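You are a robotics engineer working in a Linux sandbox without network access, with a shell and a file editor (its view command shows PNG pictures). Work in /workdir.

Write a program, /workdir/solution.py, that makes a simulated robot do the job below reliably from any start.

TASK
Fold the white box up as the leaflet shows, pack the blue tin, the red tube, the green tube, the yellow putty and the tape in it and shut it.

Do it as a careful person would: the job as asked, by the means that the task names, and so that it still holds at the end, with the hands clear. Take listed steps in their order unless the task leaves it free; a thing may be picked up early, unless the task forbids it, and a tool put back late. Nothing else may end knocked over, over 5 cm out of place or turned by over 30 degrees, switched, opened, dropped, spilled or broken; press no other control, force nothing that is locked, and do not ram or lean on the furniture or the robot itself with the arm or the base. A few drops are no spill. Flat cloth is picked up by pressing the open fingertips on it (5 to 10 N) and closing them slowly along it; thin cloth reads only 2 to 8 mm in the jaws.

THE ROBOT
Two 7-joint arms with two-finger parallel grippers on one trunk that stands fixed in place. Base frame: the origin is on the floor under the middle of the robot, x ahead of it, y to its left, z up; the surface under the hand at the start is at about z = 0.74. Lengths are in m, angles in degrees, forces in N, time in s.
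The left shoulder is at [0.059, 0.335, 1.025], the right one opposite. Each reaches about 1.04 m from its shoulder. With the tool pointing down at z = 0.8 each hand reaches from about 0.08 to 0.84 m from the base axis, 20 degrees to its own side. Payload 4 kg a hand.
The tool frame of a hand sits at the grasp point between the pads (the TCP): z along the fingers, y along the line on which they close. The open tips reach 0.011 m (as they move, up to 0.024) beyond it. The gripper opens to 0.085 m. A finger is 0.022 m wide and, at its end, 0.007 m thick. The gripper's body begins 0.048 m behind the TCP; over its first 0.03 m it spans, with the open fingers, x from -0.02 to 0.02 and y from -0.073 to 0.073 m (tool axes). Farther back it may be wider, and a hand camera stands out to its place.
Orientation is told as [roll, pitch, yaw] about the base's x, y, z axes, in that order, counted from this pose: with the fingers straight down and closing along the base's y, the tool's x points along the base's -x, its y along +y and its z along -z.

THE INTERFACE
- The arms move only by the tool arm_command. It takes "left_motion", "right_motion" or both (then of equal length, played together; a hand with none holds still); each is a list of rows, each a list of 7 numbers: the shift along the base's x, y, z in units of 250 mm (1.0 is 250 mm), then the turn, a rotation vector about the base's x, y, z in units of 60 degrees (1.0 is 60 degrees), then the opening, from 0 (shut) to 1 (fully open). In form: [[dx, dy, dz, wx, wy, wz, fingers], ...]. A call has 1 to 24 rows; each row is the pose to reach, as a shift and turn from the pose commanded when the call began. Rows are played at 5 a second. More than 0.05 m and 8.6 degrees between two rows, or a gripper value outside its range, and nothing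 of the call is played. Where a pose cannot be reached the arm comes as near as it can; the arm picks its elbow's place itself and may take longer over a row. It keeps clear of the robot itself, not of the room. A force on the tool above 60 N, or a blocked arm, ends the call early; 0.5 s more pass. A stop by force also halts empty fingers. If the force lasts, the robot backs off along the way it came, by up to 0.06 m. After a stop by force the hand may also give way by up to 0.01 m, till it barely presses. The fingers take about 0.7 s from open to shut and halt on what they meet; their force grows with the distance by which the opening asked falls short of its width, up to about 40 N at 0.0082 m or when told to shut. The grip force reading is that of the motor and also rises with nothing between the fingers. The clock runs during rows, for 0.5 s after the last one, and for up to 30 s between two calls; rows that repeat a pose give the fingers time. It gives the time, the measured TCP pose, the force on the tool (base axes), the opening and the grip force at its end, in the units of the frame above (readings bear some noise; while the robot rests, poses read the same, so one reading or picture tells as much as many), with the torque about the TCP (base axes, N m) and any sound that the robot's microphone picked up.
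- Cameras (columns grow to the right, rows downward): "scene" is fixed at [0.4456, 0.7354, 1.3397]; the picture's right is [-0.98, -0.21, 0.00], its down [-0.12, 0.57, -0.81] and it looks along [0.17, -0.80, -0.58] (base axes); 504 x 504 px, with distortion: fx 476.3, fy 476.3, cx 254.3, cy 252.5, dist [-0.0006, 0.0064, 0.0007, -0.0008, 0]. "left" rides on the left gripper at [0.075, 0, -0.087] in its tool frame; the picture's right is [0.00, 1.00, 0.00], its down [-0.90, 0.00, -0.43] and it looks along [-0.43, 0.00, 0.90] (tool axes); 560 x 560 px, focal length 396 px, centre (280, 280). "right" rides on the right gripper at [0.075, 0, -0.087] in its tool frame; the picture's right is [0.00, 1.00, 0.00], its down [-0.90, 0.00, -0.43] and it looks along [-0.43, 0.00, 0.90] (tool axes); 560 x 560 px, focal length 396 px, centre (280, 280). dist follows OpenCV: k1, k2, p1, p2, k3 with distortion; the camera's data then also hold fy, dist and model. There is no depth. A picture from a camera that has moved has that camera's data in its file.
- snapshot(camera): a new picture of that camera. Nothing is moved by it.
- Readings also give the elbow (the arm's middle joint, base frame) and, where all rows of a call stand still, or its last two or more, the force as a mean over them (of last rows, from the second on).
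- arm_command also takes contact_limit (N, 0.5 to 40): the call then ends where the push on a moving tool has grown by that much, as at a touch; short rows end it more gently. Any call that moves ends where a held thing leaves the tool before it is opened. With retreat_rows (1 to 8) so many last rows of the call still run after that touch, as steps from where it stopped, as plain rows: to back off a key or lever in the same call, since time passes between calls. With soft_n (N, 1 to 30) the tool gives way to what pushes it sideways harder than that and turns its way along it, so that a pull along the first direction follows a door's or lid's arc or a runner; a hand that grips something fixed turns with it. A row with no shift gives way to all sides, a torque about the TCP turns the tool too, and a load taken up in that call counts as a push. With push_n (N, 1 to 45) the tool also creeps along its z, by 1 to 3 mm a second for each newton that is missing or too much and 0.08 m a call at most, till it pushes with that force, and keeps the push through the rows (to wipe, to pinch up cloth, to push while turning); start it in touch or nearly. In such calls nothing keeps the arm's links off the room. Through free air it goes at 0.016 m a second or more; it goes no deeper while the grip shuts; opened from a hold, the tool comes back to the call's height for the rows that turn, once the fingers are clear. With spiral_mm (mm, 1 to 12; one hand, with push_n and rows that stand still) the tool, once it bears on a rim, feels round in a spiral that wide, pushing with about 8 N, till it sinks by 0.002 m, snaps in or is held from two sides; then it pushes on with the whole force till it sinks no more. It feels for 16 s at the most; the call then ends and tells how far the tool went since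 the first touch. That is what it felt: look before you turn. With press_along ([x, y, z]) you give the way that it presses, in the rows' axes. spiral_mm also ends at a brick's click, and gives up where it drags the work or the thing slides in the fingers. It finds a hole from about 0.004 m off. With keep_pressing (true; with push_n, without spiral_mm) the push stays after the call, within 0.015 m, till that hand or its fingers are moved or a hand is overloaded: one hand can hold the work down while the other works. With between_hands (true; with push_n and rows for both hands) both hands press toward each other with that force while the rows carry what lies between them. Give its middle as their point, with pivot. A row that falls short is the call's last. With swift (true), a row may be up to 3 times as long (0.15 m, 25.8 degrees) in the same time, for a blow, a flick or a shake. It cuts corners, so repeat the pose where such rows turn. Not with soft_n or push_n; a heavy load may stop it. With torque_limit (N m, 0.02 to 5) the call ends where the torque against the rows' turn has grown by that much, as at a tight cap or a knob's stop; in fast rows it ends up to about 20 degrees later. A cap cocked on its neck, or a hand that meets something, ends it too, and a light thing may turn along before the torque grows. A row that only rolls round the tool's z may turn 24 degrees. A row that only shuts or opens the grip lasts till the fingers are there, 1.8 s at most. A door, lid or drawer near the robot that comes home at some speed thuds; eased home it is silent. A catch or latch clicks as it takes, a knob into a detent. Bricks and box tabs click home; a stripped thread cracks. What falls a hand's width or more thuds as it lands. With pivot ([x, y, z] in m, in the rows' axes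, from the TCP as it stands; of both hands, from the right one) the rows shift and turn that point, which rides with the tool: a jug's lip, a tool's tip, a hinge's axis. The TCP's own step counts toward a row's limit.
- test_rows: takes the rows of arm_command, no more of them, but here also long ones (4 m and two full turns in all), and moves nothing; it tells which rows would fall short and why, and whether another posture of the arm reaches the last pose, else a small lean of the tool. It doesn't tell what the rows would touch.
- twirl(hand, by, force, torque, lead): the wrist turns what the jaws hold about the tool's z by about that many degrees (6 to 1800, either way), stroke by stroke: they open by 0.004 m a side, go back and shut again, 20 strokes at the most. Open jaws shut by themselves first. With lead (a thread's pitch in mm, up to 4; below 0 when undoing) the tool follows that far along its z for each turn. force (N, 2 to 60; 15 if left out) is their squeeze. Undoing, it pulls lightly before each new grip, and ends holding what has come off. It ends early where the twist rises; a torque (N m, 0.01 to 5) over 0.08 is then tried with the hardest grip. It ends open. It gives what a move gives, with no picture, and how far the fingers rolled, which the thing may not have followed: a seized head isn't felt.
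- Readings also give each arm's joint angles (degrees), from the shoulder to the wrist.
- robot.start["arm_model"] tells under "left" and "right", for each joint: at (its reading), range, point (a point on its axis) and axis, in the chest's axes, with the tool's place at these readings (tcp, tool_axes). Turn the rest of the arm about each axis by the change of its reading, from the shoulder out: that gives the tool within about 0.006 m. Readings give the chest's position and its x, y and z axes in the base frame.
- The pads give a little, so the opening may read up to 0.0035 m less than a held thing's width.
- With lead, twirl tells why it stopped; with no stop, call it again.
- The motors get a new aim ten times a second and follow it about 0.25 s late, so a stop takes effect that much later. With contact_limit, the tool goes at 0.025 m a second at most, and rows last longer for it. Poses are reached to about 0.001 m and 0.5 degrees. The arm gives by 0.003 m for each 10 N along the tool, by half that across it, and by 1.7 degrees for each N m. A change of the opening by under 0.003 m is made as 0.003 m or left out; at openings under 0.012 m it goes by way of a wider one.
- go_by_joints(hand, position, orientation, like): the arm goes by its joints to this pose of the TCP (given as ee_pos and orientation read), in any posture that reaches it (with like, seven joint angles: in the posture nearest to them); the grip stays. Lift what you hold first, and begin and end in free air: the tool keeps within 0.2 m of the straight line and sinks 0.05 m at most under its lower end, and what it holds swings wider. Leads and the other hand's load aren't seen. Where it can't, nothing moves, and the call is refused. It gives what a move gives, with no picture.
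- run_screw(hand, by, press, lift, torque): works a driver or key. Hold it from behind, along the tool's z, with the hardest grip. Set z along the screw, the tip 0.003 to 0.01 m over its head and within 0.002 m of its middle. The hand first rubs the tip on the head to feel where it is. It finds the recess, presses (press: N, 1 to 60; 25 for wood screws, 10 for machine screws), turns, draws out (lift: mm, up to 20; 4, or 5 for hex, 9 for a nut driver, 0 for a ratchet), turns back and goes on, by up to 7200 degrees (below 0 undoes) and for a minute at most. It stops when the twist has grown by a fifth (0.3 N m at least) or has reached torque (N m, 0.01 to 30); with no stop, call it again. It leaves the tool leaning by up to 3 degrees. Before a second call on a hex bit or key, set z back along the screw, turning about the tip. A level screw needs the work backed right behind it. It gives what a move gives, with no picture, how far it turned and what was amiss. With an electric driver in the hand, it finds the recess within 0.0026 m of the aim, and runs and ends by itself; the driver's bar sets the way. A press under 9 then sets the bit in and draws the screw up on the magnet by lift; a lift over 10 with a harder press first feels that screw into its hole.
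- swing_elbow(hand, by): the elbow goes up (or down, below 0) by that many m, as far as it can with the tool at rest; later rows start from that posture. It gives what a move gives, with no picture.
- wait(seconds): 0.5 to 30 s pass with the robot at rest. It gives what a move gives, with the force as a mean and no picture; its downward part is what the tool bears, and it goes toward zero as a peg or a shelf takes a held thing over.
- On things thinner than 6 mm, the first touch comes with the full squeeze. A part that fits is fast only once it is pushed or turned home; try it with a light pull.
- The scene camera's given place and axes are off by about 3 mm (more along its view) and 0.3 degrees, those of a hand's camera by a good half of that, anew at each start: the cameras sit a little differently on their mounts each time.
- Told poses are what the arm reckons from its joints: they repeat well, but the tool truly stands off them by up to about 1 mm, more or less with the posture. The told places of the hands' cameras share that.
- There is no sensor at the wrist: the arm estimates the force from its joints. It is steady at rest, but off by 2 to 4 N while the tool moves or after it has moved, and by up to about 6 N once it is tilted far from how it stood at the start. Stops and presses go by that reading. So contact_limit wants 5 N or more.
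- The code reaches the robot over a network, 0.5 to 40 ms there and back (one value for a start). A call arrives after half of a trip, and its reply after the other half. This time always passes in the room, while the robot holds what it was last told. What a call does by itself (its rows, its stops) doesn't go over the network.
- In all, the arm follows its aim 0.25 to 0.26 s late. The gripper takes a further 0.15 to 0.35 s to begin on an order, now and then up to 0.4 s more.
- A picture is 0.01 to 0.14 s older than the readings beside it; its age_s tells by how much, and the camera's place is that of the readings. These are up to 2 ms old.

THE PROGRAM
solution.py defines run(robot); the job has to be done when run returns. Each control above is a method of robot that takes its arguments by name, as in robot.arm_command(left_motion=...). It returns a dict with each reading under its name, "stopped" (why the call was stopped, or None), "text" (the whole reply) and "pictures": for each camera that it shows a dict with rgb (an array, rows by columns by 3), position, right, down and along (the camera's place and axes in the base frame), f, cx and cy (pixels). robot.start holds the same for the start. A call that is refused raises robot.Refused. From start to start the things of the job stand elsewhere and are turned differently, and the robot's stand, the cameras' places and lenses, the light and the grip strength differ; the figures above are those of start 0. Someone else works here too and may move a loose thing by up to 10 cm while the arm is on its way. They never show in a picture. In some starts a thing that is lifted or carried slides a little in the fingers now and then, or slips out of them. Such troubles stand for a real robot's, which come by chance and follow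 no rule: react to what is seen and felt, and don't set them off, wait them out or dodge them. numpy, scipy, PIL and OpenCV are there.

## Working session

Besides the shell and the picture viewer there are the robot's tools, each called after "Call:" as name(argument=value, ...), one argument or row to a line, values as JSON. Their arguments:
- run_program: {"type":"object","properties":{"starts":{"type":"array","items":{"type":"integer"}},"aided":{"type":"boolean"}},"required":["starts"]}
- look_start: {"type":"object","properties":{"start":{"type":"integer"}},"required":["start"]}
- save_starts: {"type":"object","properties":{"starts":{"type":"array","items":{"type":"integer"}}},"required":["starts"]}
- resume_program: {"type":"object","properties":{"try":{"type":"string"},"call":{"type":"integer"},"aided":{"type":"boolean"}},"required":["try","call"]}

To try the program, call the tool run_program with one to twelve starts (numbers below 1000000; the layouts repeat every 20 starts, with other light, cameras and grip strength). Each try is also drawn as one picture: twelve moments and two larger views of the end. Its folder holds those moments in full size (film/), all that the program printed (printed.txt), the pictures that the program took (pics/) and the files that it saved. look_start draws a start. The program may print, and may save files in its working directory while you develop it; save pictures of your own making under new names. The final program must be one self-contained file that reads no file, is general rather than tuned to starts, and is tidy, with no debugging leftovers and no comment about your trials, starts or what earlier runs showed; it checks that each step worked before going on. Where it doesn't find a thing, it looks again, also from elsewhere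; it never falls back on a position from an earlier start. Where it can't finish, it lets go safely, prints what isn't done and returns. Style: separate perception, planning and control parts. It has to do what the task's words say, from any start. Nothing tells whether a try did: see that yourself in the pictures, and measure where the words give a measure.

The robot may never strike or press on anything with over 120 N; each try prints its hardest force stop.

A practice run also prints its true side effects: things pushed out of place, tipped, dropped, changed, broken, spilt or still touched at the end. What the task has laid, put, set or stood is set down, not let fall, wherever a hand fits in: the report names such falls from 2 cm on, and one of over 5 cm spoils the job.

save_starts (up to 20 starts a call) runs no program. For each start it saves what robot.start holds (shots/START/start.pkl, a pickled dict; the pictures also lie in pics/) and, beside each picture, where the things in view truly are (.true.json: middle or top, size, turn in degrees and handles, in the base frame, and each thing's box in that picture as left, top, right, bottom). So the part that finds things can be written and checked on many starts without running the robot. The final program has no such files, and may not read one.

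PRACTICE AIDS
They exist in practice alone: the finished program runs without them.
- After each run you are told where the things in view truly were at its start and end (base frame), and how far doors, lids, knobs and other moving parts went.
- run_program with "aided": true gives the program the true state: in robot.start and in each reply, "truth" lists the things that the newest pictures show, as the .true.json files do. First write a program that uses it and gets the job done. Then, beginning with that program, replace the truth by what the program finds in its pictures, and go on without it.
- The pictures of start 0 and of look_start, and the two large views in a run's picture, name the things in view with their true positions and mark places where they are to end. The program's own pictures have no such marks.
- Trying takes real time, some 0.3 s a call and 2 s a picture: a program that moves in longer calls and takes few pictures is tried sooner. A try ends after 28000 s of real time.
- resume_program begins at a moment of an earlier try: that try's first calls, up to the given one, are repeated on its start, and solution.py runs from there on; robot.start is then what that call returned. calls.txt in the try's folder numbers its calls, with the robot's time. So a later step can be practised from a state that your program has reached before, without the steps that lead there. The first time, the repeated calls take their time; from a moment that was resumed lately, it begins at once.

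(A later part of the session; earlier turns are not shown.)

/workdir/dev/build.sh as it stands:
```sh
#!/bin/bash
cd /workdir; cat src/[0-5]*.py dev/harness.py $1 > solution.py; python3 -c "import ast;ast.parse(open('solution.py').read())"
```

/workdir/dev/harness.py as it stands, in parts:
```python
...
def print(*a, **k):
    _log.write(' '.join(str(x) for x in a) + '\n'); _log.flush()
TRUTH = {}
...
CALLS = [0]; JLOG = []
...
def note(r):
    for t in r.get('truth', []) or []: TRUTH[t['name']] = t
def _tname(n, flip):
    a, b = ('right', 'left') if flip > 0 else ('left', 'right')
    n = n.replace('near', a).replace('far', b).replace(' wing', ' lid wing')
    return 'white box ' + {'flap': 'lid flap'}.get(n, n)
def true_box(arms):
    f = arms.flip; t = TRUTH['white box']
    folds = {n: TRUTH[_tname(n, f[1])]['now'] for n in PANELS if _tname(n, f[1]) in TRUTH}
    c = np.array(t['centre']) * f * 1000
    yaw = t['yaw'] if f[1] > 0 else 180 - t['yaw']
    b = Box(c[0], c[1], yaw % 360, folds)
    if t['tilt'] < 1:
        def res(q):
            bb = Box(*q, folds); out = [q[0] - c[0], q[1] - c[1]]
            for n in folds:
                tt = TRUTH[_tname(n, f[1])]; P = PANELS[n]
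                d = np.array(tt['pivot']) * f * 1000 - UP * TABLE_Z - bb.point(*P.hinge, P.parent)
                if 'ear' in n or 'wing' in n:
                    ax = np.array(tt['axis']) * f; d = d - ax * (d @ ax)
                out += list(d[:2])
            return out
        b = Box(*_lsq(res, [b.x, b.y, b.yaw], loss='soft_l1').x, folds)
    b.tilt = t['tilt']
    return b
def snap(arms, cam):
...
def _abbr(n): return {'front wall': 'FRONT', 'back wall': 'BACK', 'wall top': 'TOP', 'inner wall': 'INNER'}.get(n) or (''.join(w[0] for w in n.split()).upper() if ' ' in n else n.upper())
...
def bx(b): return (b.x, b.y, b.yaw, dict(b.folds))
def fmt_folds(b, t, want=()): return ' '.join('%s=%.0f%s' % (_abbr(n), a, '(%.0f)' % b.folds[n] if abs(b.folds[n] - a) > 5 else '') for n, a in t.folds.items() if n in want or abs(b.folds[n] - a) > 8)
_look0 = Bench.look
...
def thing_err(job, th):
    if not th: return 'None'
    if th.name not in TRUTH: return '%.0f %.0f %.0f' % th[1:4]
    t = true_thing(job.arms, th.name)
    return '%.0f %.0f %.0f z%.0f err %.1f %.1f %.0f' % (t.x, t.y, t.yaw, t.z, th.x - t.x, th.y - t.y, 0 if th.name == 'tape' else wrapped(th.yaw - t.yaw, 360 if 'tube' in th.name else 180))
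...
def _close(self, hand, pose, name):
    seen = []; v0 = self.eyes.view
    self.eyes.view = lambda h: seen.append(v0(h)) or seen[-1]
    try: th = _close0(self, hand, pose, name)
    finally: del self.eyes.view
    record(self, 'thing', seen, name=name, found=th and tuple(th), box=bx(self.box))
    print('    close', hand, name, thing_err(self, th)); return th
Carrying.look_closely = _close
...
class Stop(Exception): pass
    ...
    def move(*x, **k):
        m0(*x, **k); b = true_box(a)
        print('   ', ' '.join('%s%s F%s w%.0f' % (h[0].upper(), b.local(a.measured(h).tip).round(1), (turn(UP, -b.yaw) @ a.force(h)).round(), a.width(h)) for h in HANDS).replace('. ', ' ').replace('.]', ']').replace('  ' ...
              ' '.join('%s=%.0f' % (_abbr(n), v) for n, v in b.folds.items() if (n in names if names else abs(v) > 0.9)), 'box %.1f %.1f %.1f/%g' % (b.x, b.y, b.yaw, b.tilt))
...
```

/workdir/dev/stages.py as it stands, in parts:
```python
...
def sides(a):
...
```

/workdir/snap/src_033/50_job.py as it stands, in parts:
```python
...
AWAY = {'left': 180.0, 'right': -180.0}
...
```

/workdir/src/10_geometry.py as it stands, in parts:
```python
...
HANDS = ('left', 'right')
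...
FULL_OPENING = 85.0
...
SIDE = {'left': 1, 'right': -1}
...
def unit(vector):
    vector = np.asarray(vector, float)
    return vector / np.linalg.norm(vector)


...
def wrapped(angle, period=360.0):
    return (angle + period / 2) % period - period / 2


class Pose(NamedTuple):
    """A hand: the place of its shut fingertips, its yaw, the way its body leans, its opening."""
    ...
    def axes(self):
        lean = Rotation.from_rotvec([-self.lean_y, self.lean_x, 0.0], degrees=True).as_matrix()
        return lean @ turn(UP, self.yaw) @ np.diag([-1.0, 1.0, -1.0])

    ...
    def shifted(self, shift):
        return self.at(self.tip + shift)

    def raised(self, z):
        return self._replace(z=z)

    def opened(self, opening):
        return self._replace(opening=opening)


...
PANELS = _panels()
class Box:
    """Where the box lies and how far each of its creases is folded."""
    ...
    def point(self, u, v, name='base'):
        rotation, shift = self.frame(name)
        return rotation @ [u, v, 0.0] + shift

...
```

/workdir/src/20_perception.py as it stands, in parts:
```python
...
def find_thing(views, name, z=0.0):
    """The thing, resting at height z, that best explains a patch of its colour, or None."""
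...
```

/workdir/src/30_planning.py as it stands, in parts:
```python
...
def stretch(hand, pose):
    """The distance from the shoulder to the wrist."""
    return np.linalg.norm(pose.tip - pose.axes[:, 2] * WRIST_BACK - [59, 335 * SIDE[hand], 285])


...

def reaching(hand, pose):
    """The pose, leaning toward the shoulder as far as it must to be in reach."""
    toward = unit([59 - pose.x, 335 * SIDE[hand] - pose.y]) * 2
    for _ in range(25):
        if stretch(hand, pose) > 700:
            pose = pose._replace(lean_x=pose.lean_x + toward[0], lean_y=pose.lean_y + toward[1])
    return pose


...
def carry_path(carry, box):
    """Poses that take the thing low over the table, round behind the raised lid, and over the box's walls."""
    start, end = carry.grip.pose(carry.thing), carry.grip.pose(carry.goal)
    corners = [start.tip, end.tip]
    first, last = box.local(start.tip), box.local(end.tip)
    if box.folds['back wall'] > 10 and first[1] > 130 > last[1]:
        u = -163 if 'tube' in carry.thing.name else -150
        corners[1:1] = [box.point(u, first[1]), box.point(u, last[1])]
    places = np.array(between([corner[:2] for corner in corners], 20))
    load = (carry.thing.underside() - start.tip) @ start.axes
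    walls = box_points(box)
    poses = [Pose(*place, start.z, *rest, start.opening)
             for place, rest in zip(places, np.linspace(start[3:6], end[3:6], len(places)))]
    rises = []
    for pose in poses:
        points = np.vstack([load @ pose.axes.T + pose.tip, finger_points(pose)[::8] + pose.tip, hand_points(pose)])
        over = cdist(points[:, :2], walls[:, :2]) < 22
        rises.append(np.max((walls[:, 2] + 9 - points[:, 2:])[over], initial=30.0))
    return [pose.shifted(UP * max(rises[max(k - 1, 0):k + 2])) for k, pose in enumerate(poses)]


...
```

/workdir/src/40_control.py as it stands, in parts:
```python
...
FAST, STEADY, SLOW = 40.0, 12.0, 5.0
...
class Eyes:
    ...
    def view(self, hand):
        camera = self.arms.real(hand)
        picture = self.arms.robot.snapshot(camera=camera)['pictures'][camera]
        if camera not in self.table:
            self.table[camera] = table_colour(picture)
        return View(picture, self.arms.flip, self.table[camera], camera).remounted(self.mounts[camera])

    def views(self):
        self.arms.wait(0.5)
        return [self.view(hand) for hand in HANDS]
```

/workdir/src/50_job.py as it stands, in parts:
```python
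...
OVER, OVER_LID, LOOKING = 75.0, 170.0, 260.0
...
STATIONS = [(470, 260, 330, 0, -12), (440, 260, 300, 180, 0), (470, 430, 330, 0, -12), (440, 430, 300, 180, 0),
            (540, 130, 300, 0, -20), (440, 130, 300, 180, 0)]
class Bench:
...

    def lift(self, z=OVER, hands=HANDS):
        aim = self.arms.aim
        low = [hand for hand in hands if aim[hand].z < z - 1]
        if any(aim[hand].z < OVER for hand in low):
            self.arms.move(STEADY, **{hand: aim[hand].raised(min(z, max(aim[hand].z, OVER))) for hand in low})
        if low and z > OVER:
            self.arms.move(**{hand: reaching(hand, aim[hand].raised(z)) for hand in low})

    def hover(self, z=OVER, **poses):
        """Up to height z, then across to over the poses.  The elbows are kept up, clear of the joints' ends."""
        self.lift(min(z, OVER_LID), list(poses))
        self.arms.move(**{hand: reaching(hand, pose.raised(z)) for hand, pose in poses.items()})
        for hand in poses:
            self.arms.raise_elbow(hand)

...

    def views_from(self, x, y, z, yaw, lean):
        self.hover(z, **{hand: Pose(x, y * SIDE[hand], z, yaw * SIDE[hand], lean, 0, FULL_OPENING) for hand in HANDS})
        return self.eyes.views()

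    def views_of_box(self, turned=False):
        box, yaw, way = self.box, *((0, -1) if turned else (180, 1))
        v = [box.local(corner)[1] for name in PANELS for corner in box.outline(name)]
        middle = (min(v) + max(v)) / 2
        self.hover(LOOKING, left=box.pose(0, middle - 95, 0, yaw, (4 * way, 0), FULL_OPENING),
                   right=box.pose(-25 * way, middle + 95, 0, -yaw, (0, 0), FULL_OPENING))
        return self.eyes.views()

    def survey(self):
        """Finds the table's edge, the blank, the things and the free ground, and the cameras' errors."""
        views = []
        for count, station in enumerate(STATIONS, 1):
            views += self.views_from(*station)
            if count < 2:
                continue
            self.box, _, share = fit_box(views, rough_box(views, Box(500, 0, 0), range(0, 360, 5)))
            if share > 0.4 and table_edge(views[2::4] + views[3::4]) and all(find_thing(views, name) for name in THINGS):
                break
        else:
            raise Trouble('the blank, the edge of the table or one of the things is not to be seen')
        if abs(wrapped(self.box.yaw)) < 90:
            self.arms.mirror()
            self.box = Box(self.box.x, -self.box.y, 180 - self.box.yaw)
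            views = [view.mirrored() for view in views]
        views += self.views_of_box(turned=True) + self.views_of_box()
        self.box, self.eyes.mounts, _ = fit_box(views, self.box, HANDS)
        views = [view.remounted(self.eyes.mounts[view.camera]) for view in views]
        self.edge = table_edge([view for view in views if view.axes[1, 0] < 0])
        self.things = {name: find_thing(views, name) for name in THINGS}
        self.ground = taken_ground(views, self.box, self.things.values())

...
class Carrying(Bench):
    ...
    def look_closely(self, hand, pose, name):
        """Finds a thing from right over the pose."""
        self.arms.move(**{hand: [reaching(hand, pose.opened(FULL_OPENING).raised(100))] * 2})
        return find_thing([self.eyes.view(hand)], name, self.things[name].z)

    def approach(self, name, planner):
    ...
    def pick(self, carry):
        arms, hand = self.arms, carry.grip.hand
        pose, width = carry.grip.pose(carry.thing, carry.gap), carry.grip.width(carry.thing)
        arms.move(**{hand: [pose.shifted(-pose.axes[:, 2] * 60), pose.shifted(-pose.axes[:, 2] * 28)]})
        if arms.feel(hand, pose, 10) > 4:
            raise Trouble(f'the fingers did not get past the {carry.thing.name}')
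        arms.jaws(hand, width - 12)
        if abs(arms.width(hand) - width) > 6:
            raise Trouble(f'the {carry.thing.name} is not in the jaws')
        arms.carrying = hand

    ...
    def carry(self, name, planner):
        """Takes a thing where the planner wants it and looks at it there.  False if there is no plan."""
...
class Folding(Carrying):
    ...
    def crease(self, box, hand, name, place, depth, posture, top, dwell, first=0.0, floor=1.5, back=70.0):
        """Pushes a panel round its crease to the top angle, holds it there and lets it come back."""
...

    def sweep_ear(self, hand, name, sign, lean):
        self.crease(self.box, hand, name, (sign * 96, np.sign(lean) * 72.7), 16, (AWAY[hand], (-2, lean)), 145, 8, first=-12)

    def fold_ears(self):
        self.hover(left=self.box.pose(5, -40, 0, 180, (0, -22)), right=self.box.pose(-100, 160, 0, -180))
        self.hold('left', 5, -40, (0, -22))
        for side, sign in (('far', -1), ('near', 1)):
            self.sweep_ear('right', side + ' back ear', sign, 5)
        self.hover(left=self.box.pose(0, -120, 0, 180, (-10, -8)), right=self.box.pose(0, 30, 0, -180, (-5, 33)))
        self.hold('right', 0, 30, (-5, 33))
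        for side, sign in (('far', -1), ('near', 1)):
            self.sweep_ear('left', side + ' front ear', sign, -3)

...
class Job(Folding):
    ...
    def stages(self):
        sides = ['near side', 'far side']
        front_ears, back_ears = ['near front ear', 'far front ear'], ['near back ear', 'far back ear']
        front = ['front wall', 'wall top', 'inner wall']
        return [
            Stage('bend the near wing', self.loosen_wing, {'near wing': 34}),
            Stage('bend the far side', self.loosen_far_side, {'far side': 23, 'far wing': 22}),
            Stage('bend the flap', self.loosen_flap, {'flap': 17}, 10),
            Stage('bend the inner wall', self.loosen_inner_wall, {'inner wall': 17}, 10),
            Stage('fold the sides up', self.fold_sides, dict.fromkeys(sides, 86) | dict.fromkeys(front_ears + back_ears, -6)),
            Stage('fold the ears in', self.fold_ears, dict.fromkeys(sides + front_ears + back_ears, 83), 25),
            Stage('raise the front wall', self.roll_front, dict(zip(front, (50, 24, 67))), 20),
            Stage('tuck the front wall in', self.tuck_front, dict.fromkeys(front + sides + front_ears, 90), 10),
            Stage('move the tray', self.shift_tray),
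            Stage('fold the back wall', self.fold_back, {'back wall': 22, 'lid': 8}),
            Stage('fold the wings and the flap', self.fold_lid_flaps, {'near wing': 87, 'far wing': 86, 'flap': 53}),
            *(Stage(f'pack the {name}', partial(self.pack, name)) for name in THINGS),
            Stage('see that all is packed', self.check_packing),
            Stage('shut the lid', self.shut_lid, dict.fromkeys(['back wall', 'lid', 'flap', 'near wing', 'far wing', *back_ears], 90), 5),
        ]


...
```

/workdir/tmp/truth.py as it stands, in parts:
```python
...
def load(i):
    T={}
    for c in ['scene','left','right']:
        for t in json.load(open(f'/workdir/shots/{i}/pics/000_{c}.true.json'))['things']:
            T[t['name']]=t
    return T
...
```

View /workdir/tmp/m.png

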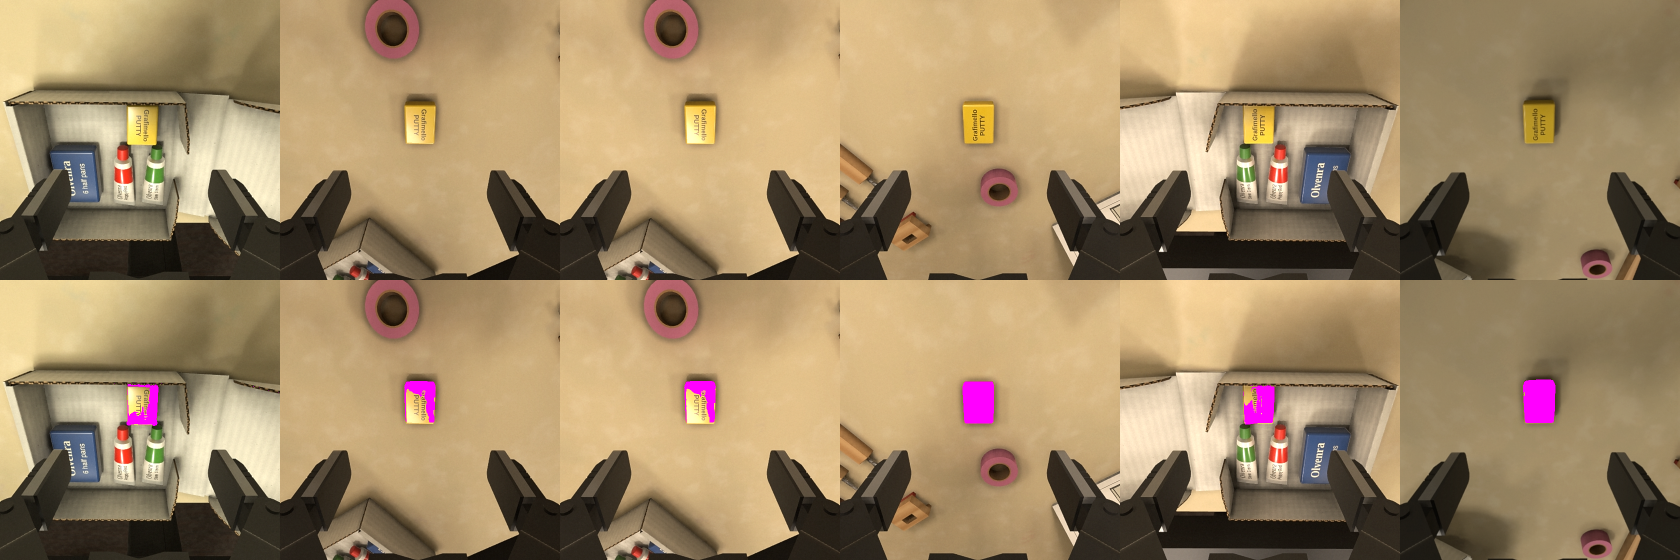

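```bash
cd /workdir && python3 - <<'E'
import re
def sub(f,a,b,n=1):
    s=open(f).read(); assert s.count(a)>=1,(f,a); assert n==0 or s.count(a)==n,(f,a,s.count(a)); open(f,'w').write(s.replace(a,b))
J='src/50_job.py'
sub(J,'''    def lift(self, z=OVER, hands=HANDS):
        aim = self.arms.aim
        low = [hand for hand in hands if aim[hand].z < z - 1]
        if any(aim[hand].z < OVER for hand in low):
            self.arms.move(STEADY, **{hand: aim[hand].raised(min(z, max(aim[hand].z, OVER))) for hand in low})
''','''    def lift(self, z=OVER, hands=HANDS):
        aim = self.arms.aim
        low = [hand for hand in hands if aim[hand].z < z - 1]
        if any(aim[hand].z < OVER for hand in low):
            self.arms.move(STEADY, **{hand: reaching(hand, aim[hand].raised(min(z, max(aim[hand].z, OVER))), 712) for hand in low})
''')
sub(J,'''    def views_from(self, x, y, z, yaw, lean):
        self.hover(z, **{hand: Pose(x, y * SIDE[hand], z, yaw * SIDE[hand], lean, 0, FULL_OPENING) for hand in HANDS})
        return self.eyes.views()
''','''    def visit(self, x, y, z, yaw, lean):
        self.hover(z, **{hand: Pose(x, y * SIDE[hand], z, yaw * SIDE[hand], lean, 0, FULL_OPENING) for hand in HANDS})

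    def views_from(self, *station):
        self.visit(*station)
        return self.eyes.views()
''')
sub(J,'''        views += self.views_of_box(turned=True) + self.views_of_box()
''','''        views += self.views_of_box(turned=True)
        self.visit(*STATIONS[1])
        views += self.views_of_box()
''')
sub(J,'''        """Finds a thing from right over the pose."""
        self.arms.move(**{hand: [reaching(hand, pose.opened(FULL_OPENING).raised(100))] * 2})
        return find_thing([self.eyes.view(hand)], name, self.things[name].z)
''','''        """Finds a thing from over the pose; if glare or a wall hides part of it, from other sides."""
        pose = pose.opened(FULL_OPENING)
        self.arms.move(**{hand: [reaching(hand, pose.raised(100))] * 2})
        thing = find_thing([self.eyes.view(hand)], name, self.things[name].z)
        for shift in ([-60, 0, 0], [0, 70, 0], [0, -70, 0]):
            if not thing:
                self.hover(OVER_LID, **{hand: pose.shifted(pose.axes @ shift)})
                thing = find_thing([self.eyes.view(hand)], name, self.things[name].z)
        return thing
''')
sub(J,'''        arms.move(**{hand: [pose.shifted(-pose.axes[:, 2] * 60), pose.shifted(-pose.axes[:, 2] * 28)]})
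''','''        above = [reaching(hand, pose.shifted(-pose.axes[:, 2] * back), 712) for back in (arms.aim[hand].z, 60, 28)]
        arms.move(**{hand: above})
''')
sub(J,'''    def sweep_ear(self, hand, name, sign, lean):
        self.crease(self.box, hand, name, (sign * 96, np.sign(lean) * 72.7), 16, (AWAY[hand], (-2, lean)), 145, 8, first=-12)
''','''    def sweep_ear(self, hand, name, sign, lean, top):
        self.crease(self.box, hand, name, (sign * 96, np.sign(lean) * 72.7), 16, (AWAY[hand], (-2, lean)), top, 8, first=-12)
''')
sub(J,"side + ' back ear', sign, 5)","side + ' back ear', sign, 5, 158)")
sub(J,"side + ' front ear', sign, -3)","side + ' front ear', sign, -3, 152)")
sub(J,"dict.fromkeys(sides + front_ears + back_ears, 83), 25)","dict.fromkeys(sides, 82) | dict.fromkeys(front_ears + back_ears, 88), 25)")
P='src/30_planning.py'
sub(P,'''def reaching(hand, pose):
    """The pose, leaning toward the shoulder as far as it must to be in reach."""
    toward = unit([59 - pose.x, 335 * SIDE[hand] - pose.y]) * 2
    for _ in range(25):
        if stretch(hand, pose) > 700:
''','''def reaching(hand, pose, reach=700):
    """The pose, leaning toward the shoulder as far as it must to be in reach."""
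    toward = unit([59 - pose.x, 335 * SIDE[hand] - pose.y]) * 2
    for _ in range(25):
        if stretch(hand, pose) > reach:
''')
sub(P,"box.point(u, last[1])]","box.point(u, max(last[1], 90))]")
sub(P,'''    poses = [Pose(*place, start.z, *rest, start.opening)
''','''    poses = [reaching(carry.grip.hand, Pose(*place, start.z + 30, *rest, start.opening), 712).raised(start.z)
''')
H='dev/harness.py'
sub(H,"for t in r.get('truth', []) or []: TRUTH[t['name']] = t","for t in r.get('truth', []) or []: TRUTH[t['name']] = dict(t, stamp=CALLS[0])")
sub(H,"""            for n in folds:
                tt = TRUTH[_tname(n, f[1])]; P = PANELS[n]
""","""            for n in folds:
                tt = TRUTH[_tname(n, f[1])]; P = PANELS[n]
                if n in stale or (P.parent != 'base' and P.parent in stale): continue
""")
sub(H,"    b = Box(c[0], c[1], yaw % 360, folds)\n","    b = Box(c[0], c[1], yaw % 360, folds)\n    stale = {n for n in folds if TRUTH[_tname(n, f[1])].get('stamp', 0) < CALLS[0] - 5}\n")
sub(H,"out = [q[0] - c[0], q[1] - c[1]]","out = [q[0] - c[0], q[1] - c[1], 0.3 * wrapped(q[2] - yaw)]")
sub(H,"    b.tilt = t['tilt']\n","    b.tilt = t['tilt']; b.stale = stale\n")
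sub(H,"' '.join('%s=%.0f%s' % (_abbr(n), a, '(%.0f)'","' '.join('%s%s%.0f%s' % (_abbr(n), '~' if n in t.stale else '=', a, '(%.0f)'")
sub(H,"print('    close', hand, name, thing_err(self, th)); return th","print('    close', hand, name, thing_err(self, th), 'views %d' % len(seen) if len(seen) > 1 else ''); return th")
E
grep -n "stamp" dev/harness.py | cut -c1-150
cat > dev/sum.py <<'E'
"""compact logs of the last run_program call (or of run N)"""
import sys, glob, re
runs = sorted(glob.glob('/workdir/runs/*')); n = sys.argv[1] if len(sys.argv) > 1 else runs[-1].split('/')[-1][:3]
for d in runs:
    if not d.split('/')[-1].startswith(n): continue
    print('########', d.split('/')[-1]); out = ''
    for l in open(d + '/log.txt'):
        l = l.rstrip()
        m = re.match(r'== (.*?) ?call (\d+)(.*)', l)
        if m:
            name = m.group(1).replace('loosen_', 'l_').replace('fold_', '').replace('pack ', '').split()[0]
            out += ('\n' if name in ('sides', 'back', 'blue', 'check_packing') else ' ') + '[%s %s%s]' % (name, m.group(2), m.group(3)); continue
        m = re.match(r'  look true (\S+) (\S+) (\S+) err \[(.*?)\] (.*?) ?t=\d+', l)
        if m:
            e = max(abs(float(x)) for x in m.group(4).split()); step = out[out.rfind('['):]
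            folds = m.group(5) if any(k in step for k in ('ears', 'back', 'flaps', 'shut', 'tuck')) else ' '.join(x for x in m.group(5).split() if '(' in x and not re.match(r'[NF][FB]E[=~]-?\d\(-6', x))
            out += ' ' + ('(%s,%s,%s)' % m.group(1, 2, 3) if 'l_wing' in step or 'shift' in step or 'shut' in step or not m.group(3).endswith('/0') else '.') + (' e[%s]' % ' '.join(m.group(4).split()) if e > 2.3 else '') + (' ' + folds if folds else ''); continue
        if re.match(r'  look \[', l): out += ' .'; continue
        m = re.match(r'    close (\w+) (\w+)( \w+)? (-?\d+ -?\d+ -?\d+)( z\d+ err (\S+) (\S+) (\S+))? ?(.*)', l)
        if m:
            e = max(abs(float(m.group(6))), abs(float(m.group(7))), abs(float(m.group(8))) / 2) if m.group(5) else 0
            out += ' c' + (m.group(5) if e > 2.5 else '') + (m.group(9).replace('views ', 'x')); continue
        m = re.match(r'    carry (\w+)( \w+)? (left|right) turn (\d+) lean \[(.*?)\] gap (\d+) to \[(.*?)\] call (\d+)', l)
        if m:
            lean = [round(float(x)) for x in m.group(5).split()]
            out += ' %s%s' % (m.group(1)[0], m.group(3)[0].upper()) + (str(lean) if any(lean) else '') + ('g' + m.group(6) if m.group(6) != '12' else ''); continue
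        if l.startswith('    width') or re.match(r'    b ', l): continue
        if 'held thing left' in l and 'TROUBLE' not in l: out += ' !left' + (' CLICK' if 'click' in l else ''); continue
        if l.strip().startswith('!! heard'): out += ' ' + l.strip()[10:].upper().replace(', ', '+'); continue
        if l.startswith('  survey'): out += l.strip(); continue
        out += '\n  ' + re.sub(r' +', ' ', l.strip()).replace('array', '').replace(' (the readings are from after the stop)', '').replace('; the commanded pose is now the measured one', '')[:260] + '\n'
    print(re.sub(r'\n+', '\n', out.strip()))
    p = open(d + '/printed.txt').read().strip()
    if p: print(p[-600:])
E
python3 dev/sum.py 046_start0; dev/build.sh dev/e0.py
```

```text
35:    for t in r.get('truth', []) or []: TRUTH[t['name']] = dict(t, stamp=CALLS[0])
46:    stale = {n for n in folds if TRUTH[_tname(n, f[1])].get('stamp', 0) < CALLS[0] - 5}
######## 046_start0
~~ hand gap 1 at row 13/23 {'left': ([684. , 72. , 260. , 72.3, -9.1, 4.1, 85. ]), 'right': ([ 573.2, -82.4, 260. , -146.9, 0. , 0. , 85. ])}
survey flip 1.0 box [666.6  47.5 142.7] err [-0.3 -0.  -0.1] edge 398.9 [l_wing 25] c gR c (92,8,179.0/0) (92,8,179.1/0) [l_far_side 90] . [l_flap 116] . . [l_inner_wall 161] .
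[sides 186] . [ears 229] . NS=81 NFE=85 NBE=84 FS=82 FFE=82 FBE=82 [roll_front 282] . [tuck_front 312] !left CLICK+CLICK . FRONT=89 TOP=86 INNER=93 NS=89 NFE=90 FS=89 FFE=90 [shift_tray 352] (106,84,179.0/0)
[back 365] . BACK=58(22) LID=21(8) [lid_flaps 390] . FLAP=54 NW=90 FW=84
[blue 426] c bL c [red 443] c rL c [green 460] c gR c [yellow 478] c yR
  close right yellow putty None
 [tape 503] c tR
  !! right hand out of reach, approached as far as the arm can: row 5 (row 5: joint 4 at its end (1 is at the shoulder); short by 0.016 m and 1.0 degrees)
  TROUBLE in pack : a pose is out of reach call 515 {'left': ([508.9, 470. , 170. , 180. , 0. , 0. , 85. ]), 'right': ([ 659.3, 90.2, 30.5, -171.7, -0.2, -0.1, 34. ])}
  !! right hand out of reach, approached as far as the arm can: row 6 (row 6: joint 4 at its end (1 is at the shoulder); short by 0.012 m and 0.0 degrees)
  TROUBLE in let_go : a pose is out of reach call 519 {'left': ([508.9, 470. , 170. , 180. , 0. , 0. , 85. ]), 'right': ([ 657.5, 88.8, 62.4, -171.7, -0.5, -0.2, 55.6])}
  Stopped: a pose is out of reach. Not done: pack the tape, see that all is packed, shut the lid
 [end 520 real 493 cpu 35]
```

Call:
run_program(
  starts=[2,5,8,18],
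  aided=true,
)

```text
start 2: the program ran to its end; ended at 851 s after 412 calls; force stops 0; side effects: none; picture: runs/047_start2/film.png
truly, at the start (base frame, m): white box middle [0.392, -0.035, 0.741], turned -1.0 degrees; blue tin middle [0.469, 0.357, 0.749], turned -51.0 degrees; white box inside top [0.392, -0.034, 0.742], turned -1.0 degrees; red tube middle [0.319, 0.32, 0.748], turned 2.0 degrees; green tube middle [0.426, -0.308, 0.748], turned 13.0 degrees; yellow putty middle [0.531, -0.31, 0.748], turned 142.0 degrees; tape middle [0.615, -0.345, 0.749], turned 118.0 degrees; white box right back ear middle [0.498, 0.063, 0.741], turned to 0.0 degrees (shut 90.0, open 0.0); white box back wall middle [0.393, 0.065, 0.741], turned to -0.0 degrees (shut 90.0, open 0.0); white box right lid wing middle [0.49, 0.163, 0.741], turned to 0.0 degrees (shut 90.0, open 0.0); white box lid middle [0.394, 0.16, 0.741], turned to 0.0 degrees (shut 90.0, open 0.0); white box right front ear middle [0.496, -0.138, 0.741], turned to -0.0 degrees (shut 90.0, open 0.0); white box inner wall middle [0.39, -0.189, 0.741], turned to -0.0 degrees (shut 90.0, open 0.0); white box wall top middle [0.39, -0.162, 0.741], turned to -0.0 degrees (shut 90.0, open 0.0); white box right side middle [0.498, -0.036, 0.741], turned to -0.0 degrees (shut 90.0, open 0.0); white box front wall middle [0.391, -0.135, 0.741], turned to -0.0 degrees (shut 90.0, open 0.0)
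truly, at the end (base frame, m): white box middle [0.347, -0.023, 0.741], turned -3.0 degrees; blue tin middle [0.469, 0.357, 0.749], turned -51.0 degrees; white box inside top [0.347, -0.021, 0.743], turned -3.0 degrees; red tube middle [0.321, 0.355, 0.748], turned -1.0 degrees; green tube middle [0.426, -0.308, 0.748], turned 13.0 degrees; yellow putty middle [0.531, -0.31, 0.748], turned 142.0 degrees; tape middle [0.615, -0.345, 0.749], turned 118.0 degrees; white box right back ear middle [0.436, 0.053, 0.776], turned to 73.6 degrees (shut 90.0, open 0.0); white box left back ear middle [0.269, 0.06, 0.777], turned to 78.1 degrees (shut 90.0, open 0.0); white box left side middle [0.248, -0.017, 0.757], turned to 39.9 degrees (shut 90.0, open 0.0); white box lid middle [0.358, 0.173, 0.741], turned to -0.0 degrees (shut 90.0, open 0.0); white box right lid wing middle [0.453, 0.171, 0.748], turned to 22.7 degrees (shut 90.0, open 0.0); white box right side middle [0.448, -0.028, 0.756], turned to 38.4 degrees (shut 90.0, open 0.0); white box back wall middle [0.353, 0.077, 0.741], turned to 0.0 degrees (shut 90.0, open 0.0); white box front wall middle [0.342, -0.122, 0.741], turned to 0.1 degrees (shut 90.0, open 0.0); white box left front ear middle [0.241, -0.119, 0.756], turned to -3.0 degrees (shut 90.0, open 0.0)
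truly, parts that move: white box right back ear turns from 90 (shut) to 0 (open) degrees: 0 at the start, -18.8 to 153.2 on the way, 73.6 at the end; white box back wall turns from 90 (shut) to 0 (open) degrees: -0 at the start, -1.9 to 0.9 on the way, 0 at the end; white box right lid wing turns from 90 (shut) to 0 (open) degrees: 0 at the start, 0 to 52.6 on the way, 22.7 at the end; white box lid turns from 90 (shut) to 0 (open) degrees: 0 at the start, -1 to 2.7 on the way, -0 at the end; white box right front ear turns from 90 (shut) to 0 (open) degrees: -0 at the start, -18.9 to 7.6 on the way, -2.6 at the end; white box inner wall turns from 90 (shut) to 0 (open) degrees: -0 at the start, -0 to 41.6 on the way, 17.1 at the end; white box wall top turns from 90 (shut) to 0 (open) degrees: -0 at the start, -3.1 to 14.1 on the way, -0.9 at the end; white box right side turns from 90 (shut) to 0 (open) degrees: -0 at the start, -0 to 144 on the way, 38.4 at the end

start 5: the program ran to its end; ended at 8 s after 8 calls; force stops 0; side effects: none; picture: runs/047_start5/film.png
truly, at the start (base frame, m): white box middle [0.448, 0.22, 0.741], turned 152.0 degrees; blue tin middle [0.51, 0.501, 0.749], turned -8.0 degrees; white box inside top [0.448, 0.219, 0.742], turned 152.0 degrees; red tube middle [0.368, 0.442, 0.748], turned -17.0 degrees; green tube middle [0.474, -0.214, 0.748], turned 30.0 degrees; yellow putty middle [0.458, -0.099, 0.748], turned -54.0 degrees; tape middle [0.71, -0.189, 0.749], turned 7.0 degrees; white box left lid wing middle [0.44, -0.001, 0.741], turned to 0.0 degrees (shut 90.0, open 0.0); white box inner wall middle [0.521, 0.356, 0.741], turned to -0.0 degrees (shut 90.0, open 0.0); white box right front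 ear middle [0.403, 0.359, 0.741], turned to -0.0 degrees (shut 90.0, open 0.0); white box wall top middle [0.508, 0.332, 0.741], turned to -0.0 degrees (shut 90.0, open 0.0); white box front wall middle [0.495, 0.308, 0.741], turned to -0.0 degrees (shut 90.0, open 0.0); white box left back ear middle [0.495, 0.083, 0.741], turned to 0.0 degrees (shut 90.0, open 0.0); frame thumb nut middle [0.498, 0.58, 0.746], turned -90.0 degrees; frame thumb nut middle [0.552, 0.58, 0.746], turned -90.0 degrees; white box lid flap middle [0.314, -0.033, 0.741], turned to 0.0 degrees (shut 90.0, open 0.0)
truly, at the end (base frame, m): white box middle [0.448, 0.22, 0.741], turned 152.0 degrees; blue tin middle [0.51, 0.501, 0.749], turned -8.0 degrees; white box inside top [0.448, 0.219, 0.742], turned 152.0 degrees; red tube middle [0.368, 0.442, 0.748], turned -17.0 degrees; green tube middle [0.474, -0.214, 0.748], turned 30.0 degrees; yellow putty middle [0.458, -0.099, 0.748], turned -54.0 degrees; tape middle [0.71, -0.189, 0.749], turned 7.0 degrees; white box front wall middle [0.495, 0.308, 0.741], turned to -0.0 degrees (shut 90.0, open 0.0); easel upright middle [0.477, -0.365, 0.748], turned -90.0 degrees; white box wall top middle [0.508, 0.332, 0.741], turned to -0.0 degrees (shut 90.0, open 0.0); white box right side middle [0.355, 0.27, 0.741], turned to -0.0 degrees (shut 90.0, open 0.0); white box right front ear middle [0.403, 0.359, 0.741], turned to -0.0 degrees (shut 90.0, open 0.0); white box inner wall middle [0.521, 0.356, 0.741], turned to -0.0 degrees (shut 90.0, open 0.0); white box left side middle [0.542, 0.17, 0.741], turned to -0.0 degrees (shut 90.0, open 0.0); white box left front ear middle [0.589, 0.26, 0.741], turned to -0.0 degrees (shut 90.0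, open 0.0); white box back wall middle [0.401, 0.132, 0.741], turned to -0.0 degrees (shut 90.0, open 0.0)
truly, parts that move: white box left lid wing turns from 90 (shut) to 0 (open) degrees: 0 at the start, 0 to 0 on the way, 0 at the end; white box inner wall turns from 90 (shut) to 0 (open) degrees: -0 at the start, -0 to -0 on the way, -0 at the end; white box right front ear turns from 90 (shut) to 0 (open) degrees: -0 at the start, -0 to -0 on the way, -0 at the end; white box wall top turns from 90 (shut) to 0 (open) degrees: -0 at the start, -0 to -0 on the way, -0 at the end; white box front wall turns from 90 (shut) to 0 (open) degrees: -0 at the start, -0 to -0 on the way, -0 at the end; white box left back ear turns from 90 (shut) to 0 (open) degrees: 0 at the start, 0 to 0 on the way, 0 at the end; white box lid flap turns from 90 (shut) to 0 (open) degrees: 0 at the start, 0 to 0 on the way, 0 at the end; white box right side turns from 90 (shut) to 0 (open) degrees: -0 at the start, -0 to -0 on the way, -0 at the end

start 8: the program ran to its end; ended at 7 s after 8 calls; force stops 0; side effects: none; picture: runs/047_start8/film.png
truly, at the start (base frame, m): white box middle [0.557, 0.173, 0.741], turned 159.0 degrees; blue tin middle [0.632, 0.479, 0.749], turned -177.0 degrees; white box inside top [0.557, 0.171, 0.742], turned 159.0 degrees; red tube middle [0.482, 0.393, 0.748], turned -7.0 degrees; green tube middle [0.486, -0.141, 0.748], turned -12.0 degrees; yellow putty middle [0.675, -0.058, 0.748], turned -104.0 degrees; tape middle [0.606, -0.209, 0.749], turned -114.0 degrees; white box lid flap middle [0.454, -0.095, 0.741], turned to 0.0 degrees (shut 90.0, open 0.0); white box left lid wing middle [0.575, -0.047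, 0.741], turned to 0.0 degrees (shut 90.0, open 0.0); white box lid middle [0.487, -0.01, 0.741], turned to -0.0 degrees (shut 90.0, open 0.0); white box right front ear middle [0.495, 0.306, 0.741], turned to -0.0 degrees (shut 90.0, open 0.0); white box inner wall middle [0.612, 0.316, 0.741], turned to -0.0 degrees (shut 90.0, open 0.0); white box left back ear middle [0.62, 0.042, 0.741], turned to 0.0 degrees (shut 90.0, open 0.0); white box wall top middle [0.603, 0.291, 0.741], turned to -0.0 degrees (shut 90.0, open 0.0); white box right lid wing middle [0.396, 0.022, 0.741], turned to 0.0 degrees (shut 90.0, open 0.0); white box back wall middle [0.521, 0.079, 0.741], turned to -0.0 degrees (shut 90.0, open 0.0)
truly, at the end (base frame, m): white box middle [0.557, 0.173, 0.741], turned 159.0 degrees; blue tin middle [0.632, 0.479, 0.749], turned -177.0 degrees; white box inside top [0.557, 0.171, 0.742], turned 159.0 degrees; red tube middle [0.482, 0.393, 0.748], turned -7.0 degrees; green tube middle [0.486, -0.141, 0.748], turned -12.0 degrees; yellow putty middle [0.675, -0.058, 0.748], turned -104.0 degrees; tape middle [0.606, -0.209, 0.749], turned -114.0 degrees; white box right side middle [0.459, 0.211, 0.741], turned to -0.0 degrees (shut 90.0, open 0.0); white box right front ear middle [0.495, 0.306, 0.741], turned to -0.0 degrees (shut 90.0, open 0.0); easel upright middle [0.577, -0.365, 0.748], turned -90.0 degrees; white box front wall middle [0.593, 0.266, 0.741], turned to -0.0 degrees (shut 90.0, open 0.0); white box right back ear middle [0.423, 0.118, 0.741], turned to 0.0 degrees (shut 90.0, open 0.0); white box wall top middle [0.603, 0.291, 0.741], turned to -0.0 degrees (shut 90.0, open 0.0); white box lid flap middle [0.454, -0.095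, 0.741], turned to 0.0 degrees (shut 90.0, open 0.0); white box inner wall middle [0.612, 0.316, 0.741], turned to -0.0 degrees (shut 90.0, open 0.0); easel upright middle [0.577, -0.417, 0.748], turned -90.0 degrees
truly, parts that move: white box lid flap turns from 90 (shut) to 0 (open) degrees: 0 at the start, 0 to 0 on the way, 0 at the end; white box left lid wing turns from 90 (shut) to 0 (open) degrees: 0 at the start, 0 to 0 on the way, 0 at the end; white box lid turns from 90 (shut) to 0 (open) degrees: -0 at the start, -0 to -0 on the way, -0 at the end; white box right front ear turns from 90 (shut) to 0 (open) degrees: -0 at the start, -0 to -0 on the way, -0 at the end; white box inner wall turns from 90 (shut) to 0 (open) degrees: -0 at the start, -0 to -0 on the way, -0 at the end; white box left back ear turns from 90 (shut) to 0 (open) degrees: 0 at the start, 0 to 0 on the way, 0 at the end; white box wall top turns from 90 (shut) to 0 (open) degrees: -0 at the start, -0 to -0 on the way, -0 at the end; white box right lid wing turns from 90 (shut) to 0 (open) degrees: 0 at the start, 0 to 0 on the way, 0 at the end

start 18: the program ran to its end; ended at 909 s after 471 calls; force stops 1, the hardest at 64 N; side effects: none; picture: runs/047_start18/film.png
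truly, at the start (base frame, m): white box middle [0.58, 0.115, 0.741], turned 166.0 degrees; blue tin middle [0.678, 0.314, 0.749], turned 13.0 degrees; white box inside top [0.579, 0.113, 0.742], turned 166.0 degrees; red tube middle [0.561, 0.33, 0.748], turned -36.0 degrees; green tube middle [0.515, -0.257, 0.748], turned 25.0 degrees; yellow putty middle [0.643, -0.217, 0.748], turned -23.0 degrees; tape middle [0.742, -0.082, 0.749], turned -68.0 degrees; white box lid flap middle [0.511, -0.164, 0.741], turned to 0.0 degrees (shut 90.0, open 0.0); white box lid middle [0.533, -0.075, 0.741], turned to 0.0 degrees (shut 90.0, open 0.0); white box left lid wing middle [0.625, -0.101, 0.741], turned to 0.0 degrees (shut 90.0, open 0.0); white box right lid wing middle [0.439, -0.055, 0.741], turned to 0.0 degrees (shut 90.0, open 0.0); white box right front ear middle [0.502, 0.239, 0.741], turned to -0.0 degrees (shut 90.0, open 0.0); white box back wall middle [0.556, 0.018, 0.741], turned to -0.0 degrees (shut 90.0, open 0.0); white box left back ear middle [0.658, -0.007, 0.741], turned to 0.0 degrees (shut 90.0, open 0.0); white box right side middle [0.477, 0.14, 0.741], turned to -0.0 degrees (shut 90.0, open 0.0); white box right back ear middle [0.454, 0.044, 0.741], turned to 0.0 degrees (shut 90.0, open 0.0)
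truly, at the end (base frame, m): white box middle [0.501, 0.01, 0.741], turned -174.0 degrees; blue tin middle [0.684, 0.328, 0.749], turned 0.0 degrees; white box inside top [0.501, 0.009, 0.743], turned -174.0 degrees; red tube middle [0.563, 0.34, 0.748], turned -1.0 degrees; green tube middle [0.517, -0.356, 0.748], turned 0.0 degrees; yellow putty middle [0.685, -0.212, 0.748], turned 0.0 degrees; tape middle [0.742, -0.082, 0.749], turned -68.0 degrees; white box right front ear middle [0.436, 0.076, 0.771], turned to 91.2 degrees (shut 90.0, open 0.0); white box left back ear middle [0.593, -0.061, 0.776], turned to 74.4 degrees (shut 90.0, open 0.0); white box right side middle [0.415, 0.002, 0.765], turned to 77.9 degrees (shut 90.0, open 0.0); white box right back ear middle [0.448, -0.066, 0.77], turned to 94.4 degrees (shut 90.0, open 0.0); white box lid middle [0.52, -0.184, 0.741], turned to -0.0 degrees (shut 90.0, open 0.0); white box left lid wing middle [0.614, -0.178, 0.749], turned to 23.2 degrees (shut 90.0, open 0.0); white box left side middle [0.601, 0.02, 0.756], turned to 37.5 degrees (shut 90.0, open 0.0); white box front wall middle [0.491, 0.11, 0.741], turned to 0.4 degrees (shut 90.0, open 0.0); white box back wall middle [0.51, -0.089, 0.741], turned to 0.0 degrees (shut 90.0, open 0.0)
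truly, parts that move: white box lid flap turns from 90 (shut) to 0 (open) degrees: 0 at the start, 0 to 54.2 on the way, 16.6 at the end; white box lid turns from 90 (shut) to 0 (open) degrees: 0 at the start, -1 to 2.6 on the way, -0 at the end; white box left lid wing turns from 90 (shut) to 0 (open) degrees: 0 at the start, 0 to 53.5 on the way, 23.2 at the end; white box right lid wing turns from 90 (shut) to 0 (open) degrees: 0 at the start, 0 to 59.4 on the way, 31.9 at the end; white box right front ear turns from 90 (shut) to 0 (open) degrees: -0 at the start, -11.6 to 152.4 on the way, 91.2 at the end; white box back wall turns from 90 (shut) to 0 (open) degrees: -0 at the start, -1.7 to 2 on the way, 0 at the end; white box left back ear turns from 90 (shut) to 0 (open) degrees: 0 at the start, -19.2 to 152.5 on the way, 74.4 at the end; white box right side turns from 90 (shut) to 0 (open) degrees: -0 at the start, -0 to 141.4 on the way, 77.9 at the end
```

```bash
cd /workdir && python3 dev/sum.py
```

```text
######## 047_start18
survey flip 1.0 box [579.7 114.7 166.2] err [-0.6 -0.9 -0.1] edge 397.9 [l_wing 46] c bL c c rL c c gR c cx2 yR c (93,15,179.4/0) (93,15,179.5/0) [l_far_side 165] . [l_flap 191] . . [l_inner_wall 235] .
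[sides 261] . [ears 304]
  !! stopped in row 8 (left hand): the force on the tool passed its limit at 64 N
  TROUBLE in fold_ears : stopped in row 8 (left hand): the force on the tool passed its limit at 64 N call 345 {'left': ([400.7, 125.8, 45.2, 180.5, -0.4, 3.8, 0. ]), 'right': ([ 500.6, -14.9, 4.6, -179.3, 4.7, -33.7, 0. ])}
  LOOKED 2 times
  SHORT {'NFE': 2, 'FFE': -6, 'FBE': 76}
 . FS=41(82) FBE=90(76) [ears 367]
  SHORT {'FFE': -6, 'FBE': 76}
 . NS=80 NFE=90 NBE=94(88) FS=38(82) FFE~-3 FBE=74 [ears 419]
  SHORT {'FFE': -6, 'FBE': 76}
 . NS=78 NFE=91 NBE=94(88) FS=38(82) FFE~-2 FBE=74
  Stopped: not folded far enough: far front ear. Not done: fold the ears in, raise the front wall, tuck the front wall in, move the tray, fold the back wall, fold the wings and the flap, pack the blue tin, pack the red tube, pack the green tube, pack the yellow 
 [end 471 real 489 cpu 50]
######## 047_start2
survey flip -1.0 box [391.8  35.1 180.7] err [ 0.8 -1.6  0.1] edge 250.1 [l_wing 27] c rR c (91,30,180.5/0) (92,30,180.5/0) [l_far_side 89] . [l_flap 114] . . [l_inner_wall 157] .
[sides 182] . [ears 223]
  LOOKED 4 times
  SHORT {'NFE': -6, 'FFE': -6}
 . NS=50(82) NFE~-4 NBE=91 FS=40(82) FFE=-3 FBE=91 [ears 310]
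  SHORT {'NFE': -6, 'FFE': -6}
 . NS=41(82) NFE=-3 NBE=91 FS=39(82) FFE~-3 FBE=74(88) [ears 361]
  SHORT {'NFE': -6, 'FFE': -6}
 . NS=40(82) NFE=-3 NBE=78(88) FS=38(82) FFE~-3 FBE=74(88)
  Stopped: not folded far enough: near front ear, far front ear. Not done: fold the ears in, raise the front wall, tuck the front wall in, move the tray, fold the back wall, fold the wings and the flap, pack the blue tin, pack the red tube, pack the green tube, 
 [end 412 real 431 cpu 35]
######## 047_start5
!! left hand out of reach, approached as far as the arm can: row 7 (row 7: joint 6, 7 at its end (1 is at the shoulder); short by 0.001 m and 4.0 degrees)
  TROUBLE in survey : a pose is out of reach call 7 {'left': ([461. , 260.9, 321. , 51.1, -8.9, -0.2, 85. ]), 'right': ([ 460.6, -259.5, 320.7, -54.7, -8.2, 0.1, 85. ])}
  Stopped: a pose is out of reach. Not done: bend the near wing, bend the far side, bend the flap, bend the inner wall, fold the sides up, fold the ears in, raise the front wall, tuck the front wall in, move the tray, fold the back wall, fold the wings and the f
 [end 8 real 4 cpu 1]
######## 047_start8
!! left hand out of reach, approached as far as the arm can: row 7 (row 7: joint 6, 7 at its end (1 is at the shoulder); short by 0.001 m and 4.0 degrees)
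  TROUBLE in survey : a pose is out of reach call 7 {'left': ([461.6, 260.2, 321.5, 51.2, -8.9, -0.2, 85. ]), 'right': ([ 461.1, -259.7, 321. , -54.9, -8.6, 0.1, 85. ])}
  Stopped: a pose is out of reach. Not done: bend the near wing, bend the far side, bend the flap, bend the inner wall, fold the sides up, fold the ears in, raise the front wall, tuck the front wall in, move the tray, fold the back wall, fold the wings and the f
 [end 8 real 4 cpu 1]
```

```bash
cd /workdir && cat > dev/jl.py <<'E'
import pickle,sys,glob,numpy as np
np.set_printoptions(precision=0,suppress=True,linewidth=200)
def jl(run): return pickle.load(open(glob.glob('/workdir/runs/'+run)[0]+'/jlog.pkl','rb'))
if __name__=='__main__':
    for r in jl(sys.argv[1]):
        if int(sys.argv[2])<=r[0]<=int(sys.argv[3]): print(r[0],r[1][:5],np.array(r[4]),np.array(r[5]))
E
python3 dev/jl.py 047_start5 0 9; python3 dev/jl.py 047_start18 0 9;  python3 - <<'E'
import pickle,glob,numpy as np
np.set_printoptions(precision=0,suppress=True,linewidth=200)
for k in range(20):
    s=pickle.load(open(f'/workdir/shots/{k}/start.pkl','rb')); print(k,np.array(s['left_joint angles']),np.array(s['right_joint angles']),np.array(s['left_ee_pos'])*1000,np.array(s['left_orientation']))
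E
```

```text
1 arm_c [  80.   24.   99.   95.  -28.   78. -159.] [-16.   7. -31.  92.   7.  70. 164.]
2 swing [  80.   14.   85.   95.  -15.   72. -173.] [-16.   7. -31.  93.   7.  70. 164.]
3 swing [  80.   14.   85.   95.  -15.   72. -173.] [-16.   7. -31.  93.   7.  70. 164.]
4 wait [  80.   14.   85.   95.  -15.   72. -173.] [-16.   7. -31.  93.   7.  70. 164.]
7 arm_c [  57.   60.  131.   95.  -59.  117. -175.] [-11.   8. -26.  92.   6.  73. 110.]
1 arm_c [-40.  12. -61.  92.  15.  71. 156.] [-26.   8. -43.  93.   9.  70. 162.]
2 swing [-17.   7. -32.  93.   7.  70. 164.] [-26.   8. -43.  93.   9.  70. 162.]
3 swing [-17.   7. -32.  93.   7.  70. 164.] [-26.   8. -43.  93.   9.  70. 162.]
4 wait [-17.   7. -32.  93.   7.  70. 164.] [-26.   8. -43.  93.   9.  70. 162.]
7 arm_c [  1.  11. -11.  91.   2.  78. -13.] [ -4.  12. -18.  90.   4.  78. -14.]
8 swing [  1.  11. -11.  91.   2.  78. -13.] [ -4.  12. -18.  90.   4.  78. -14.]
9 swing [  1.  11. -11.  91.   2.  78. -13.] [ -4.  12. -18.  90.   4.  78. -14.]
0 [-10.  31. -43.  85.  22.  73. 144.] [-13.  33. -51.  82.  26.  78. 141.] [508. 193. 988.] [0. 0. 0.]
1 [-27.  28. -59.  85.  24.  81. 147.] [ -8.  34. -46.  84.  25.  73. 140.] [ 483.  249. 1043.] [0. 0. 0.]
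2 [ 14.  23. -25.  82.  10.  77. 140.] [-27.  31. -64.  84.  28.  82. 142.] [ 451.   93. 1033.] [ 0. -0. -0.]
3 [  9.  35. -29.  75.  17.  74. 142.] [-23.  28. -52.  91.  23.  73. 147.] [533. 107. 973.] [0. 0. 0.]
4 [ -8.  27. -36.  86.  16.  73. 150.] [-32.  36. -76.  86.  35.  85. 136.] [503. 206. 999.] [0. 0. 0.]
5 [  37.   28.   77.   91.  -28.   83. -138.] [  9.  34. -30.  72.  17.  78. 142.] [ 465.  420. 1044.] [-0.  0.  0.]
6 [  2.  31. -32.  78.  17.  75. 145.] [-11.  18. -47.  86.  13.  82. 144.] [522. 150. 998.] [0. 0. 0.]
7 [-15.  31. -52.  80.  24.  80. 143.] [-14.  33. -49.  88.  26.  71. 141.] [ 506.  199. 1030.] [0. 0. 0.]
8 [  12.   27.   35.   85.  -16.   73. -155.] [  4.  36. -37.  76.  22.  74. 139.] [525. 417. 998.] [0. 0. 0.]
9 [ -4.  23. -28.  80.  11.  80. 156.] [-13.  32. -51.  80.  25.  80. 142.] [ 500.  212. 1052.] [ 0. -0. -0.]
10 [-11.  30. -43.  87.  21.  72. 145.] [-22.  33. -60.  88.  29.  76. 140.] [505. 202. 985.] [ 0. -0.  0.]
11 [ -7.  30. -39.  83.  19.  74. 146.] [-11.  18. -47.  86.  13.  82. 143.] [511. 186. 998.] [0. 0. 0.]
12 [ -0.  34. -42.  72.  22.  82. 140.] [-23.  32. -63.  82.  28.  83. 141.] [ 527.  134. 1028.] [0. 0. 0.]
13 [ 11.  21. -27.  79.   9.  82. 142.] [-24.  34. -64.  86.  30.  79. 139.] [ 446.  110. 1067.] [0. 0. 0.]
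14 [-28.  34. -71.  83.  32.  86. 138.] [-13.  32. -49.  84.  24.  76. 142.] [ 490.  235. 1046.] [-0. -0.  0.]
15 [  5.  34. -32.  77.  18.  74. 142.] [-45.  38. -87.  92.  38.  87. 136.] [529. 125. 980.] [0. 0. 0.]
16 [-18.  26. -44.  90.  19.  72. 151.] [ 10.  23. -31.  82.  12.  78. 139.] [487. 240. 999.] [0. 0. 0.]
17 [-12.  36. -52.  83.  28.  75. 137.] [-10.  31. -46.  79.  22.  80. 144.] [514. 176. 981.] [0. 0. 0.]
18 [-24.  27. -56.  84.  22.  81. 148.] [  1.  34. -40.  74.  21.  79. 140.] [ 486.  243. 1047.] [0. 0. 0.]
19 [ -4.  35. -43.  82.  24.  73. 140.] [-42.  37. -84.  89.  36.  87. 137.] [521. 156. 974.] [0. 0. 0.]
```

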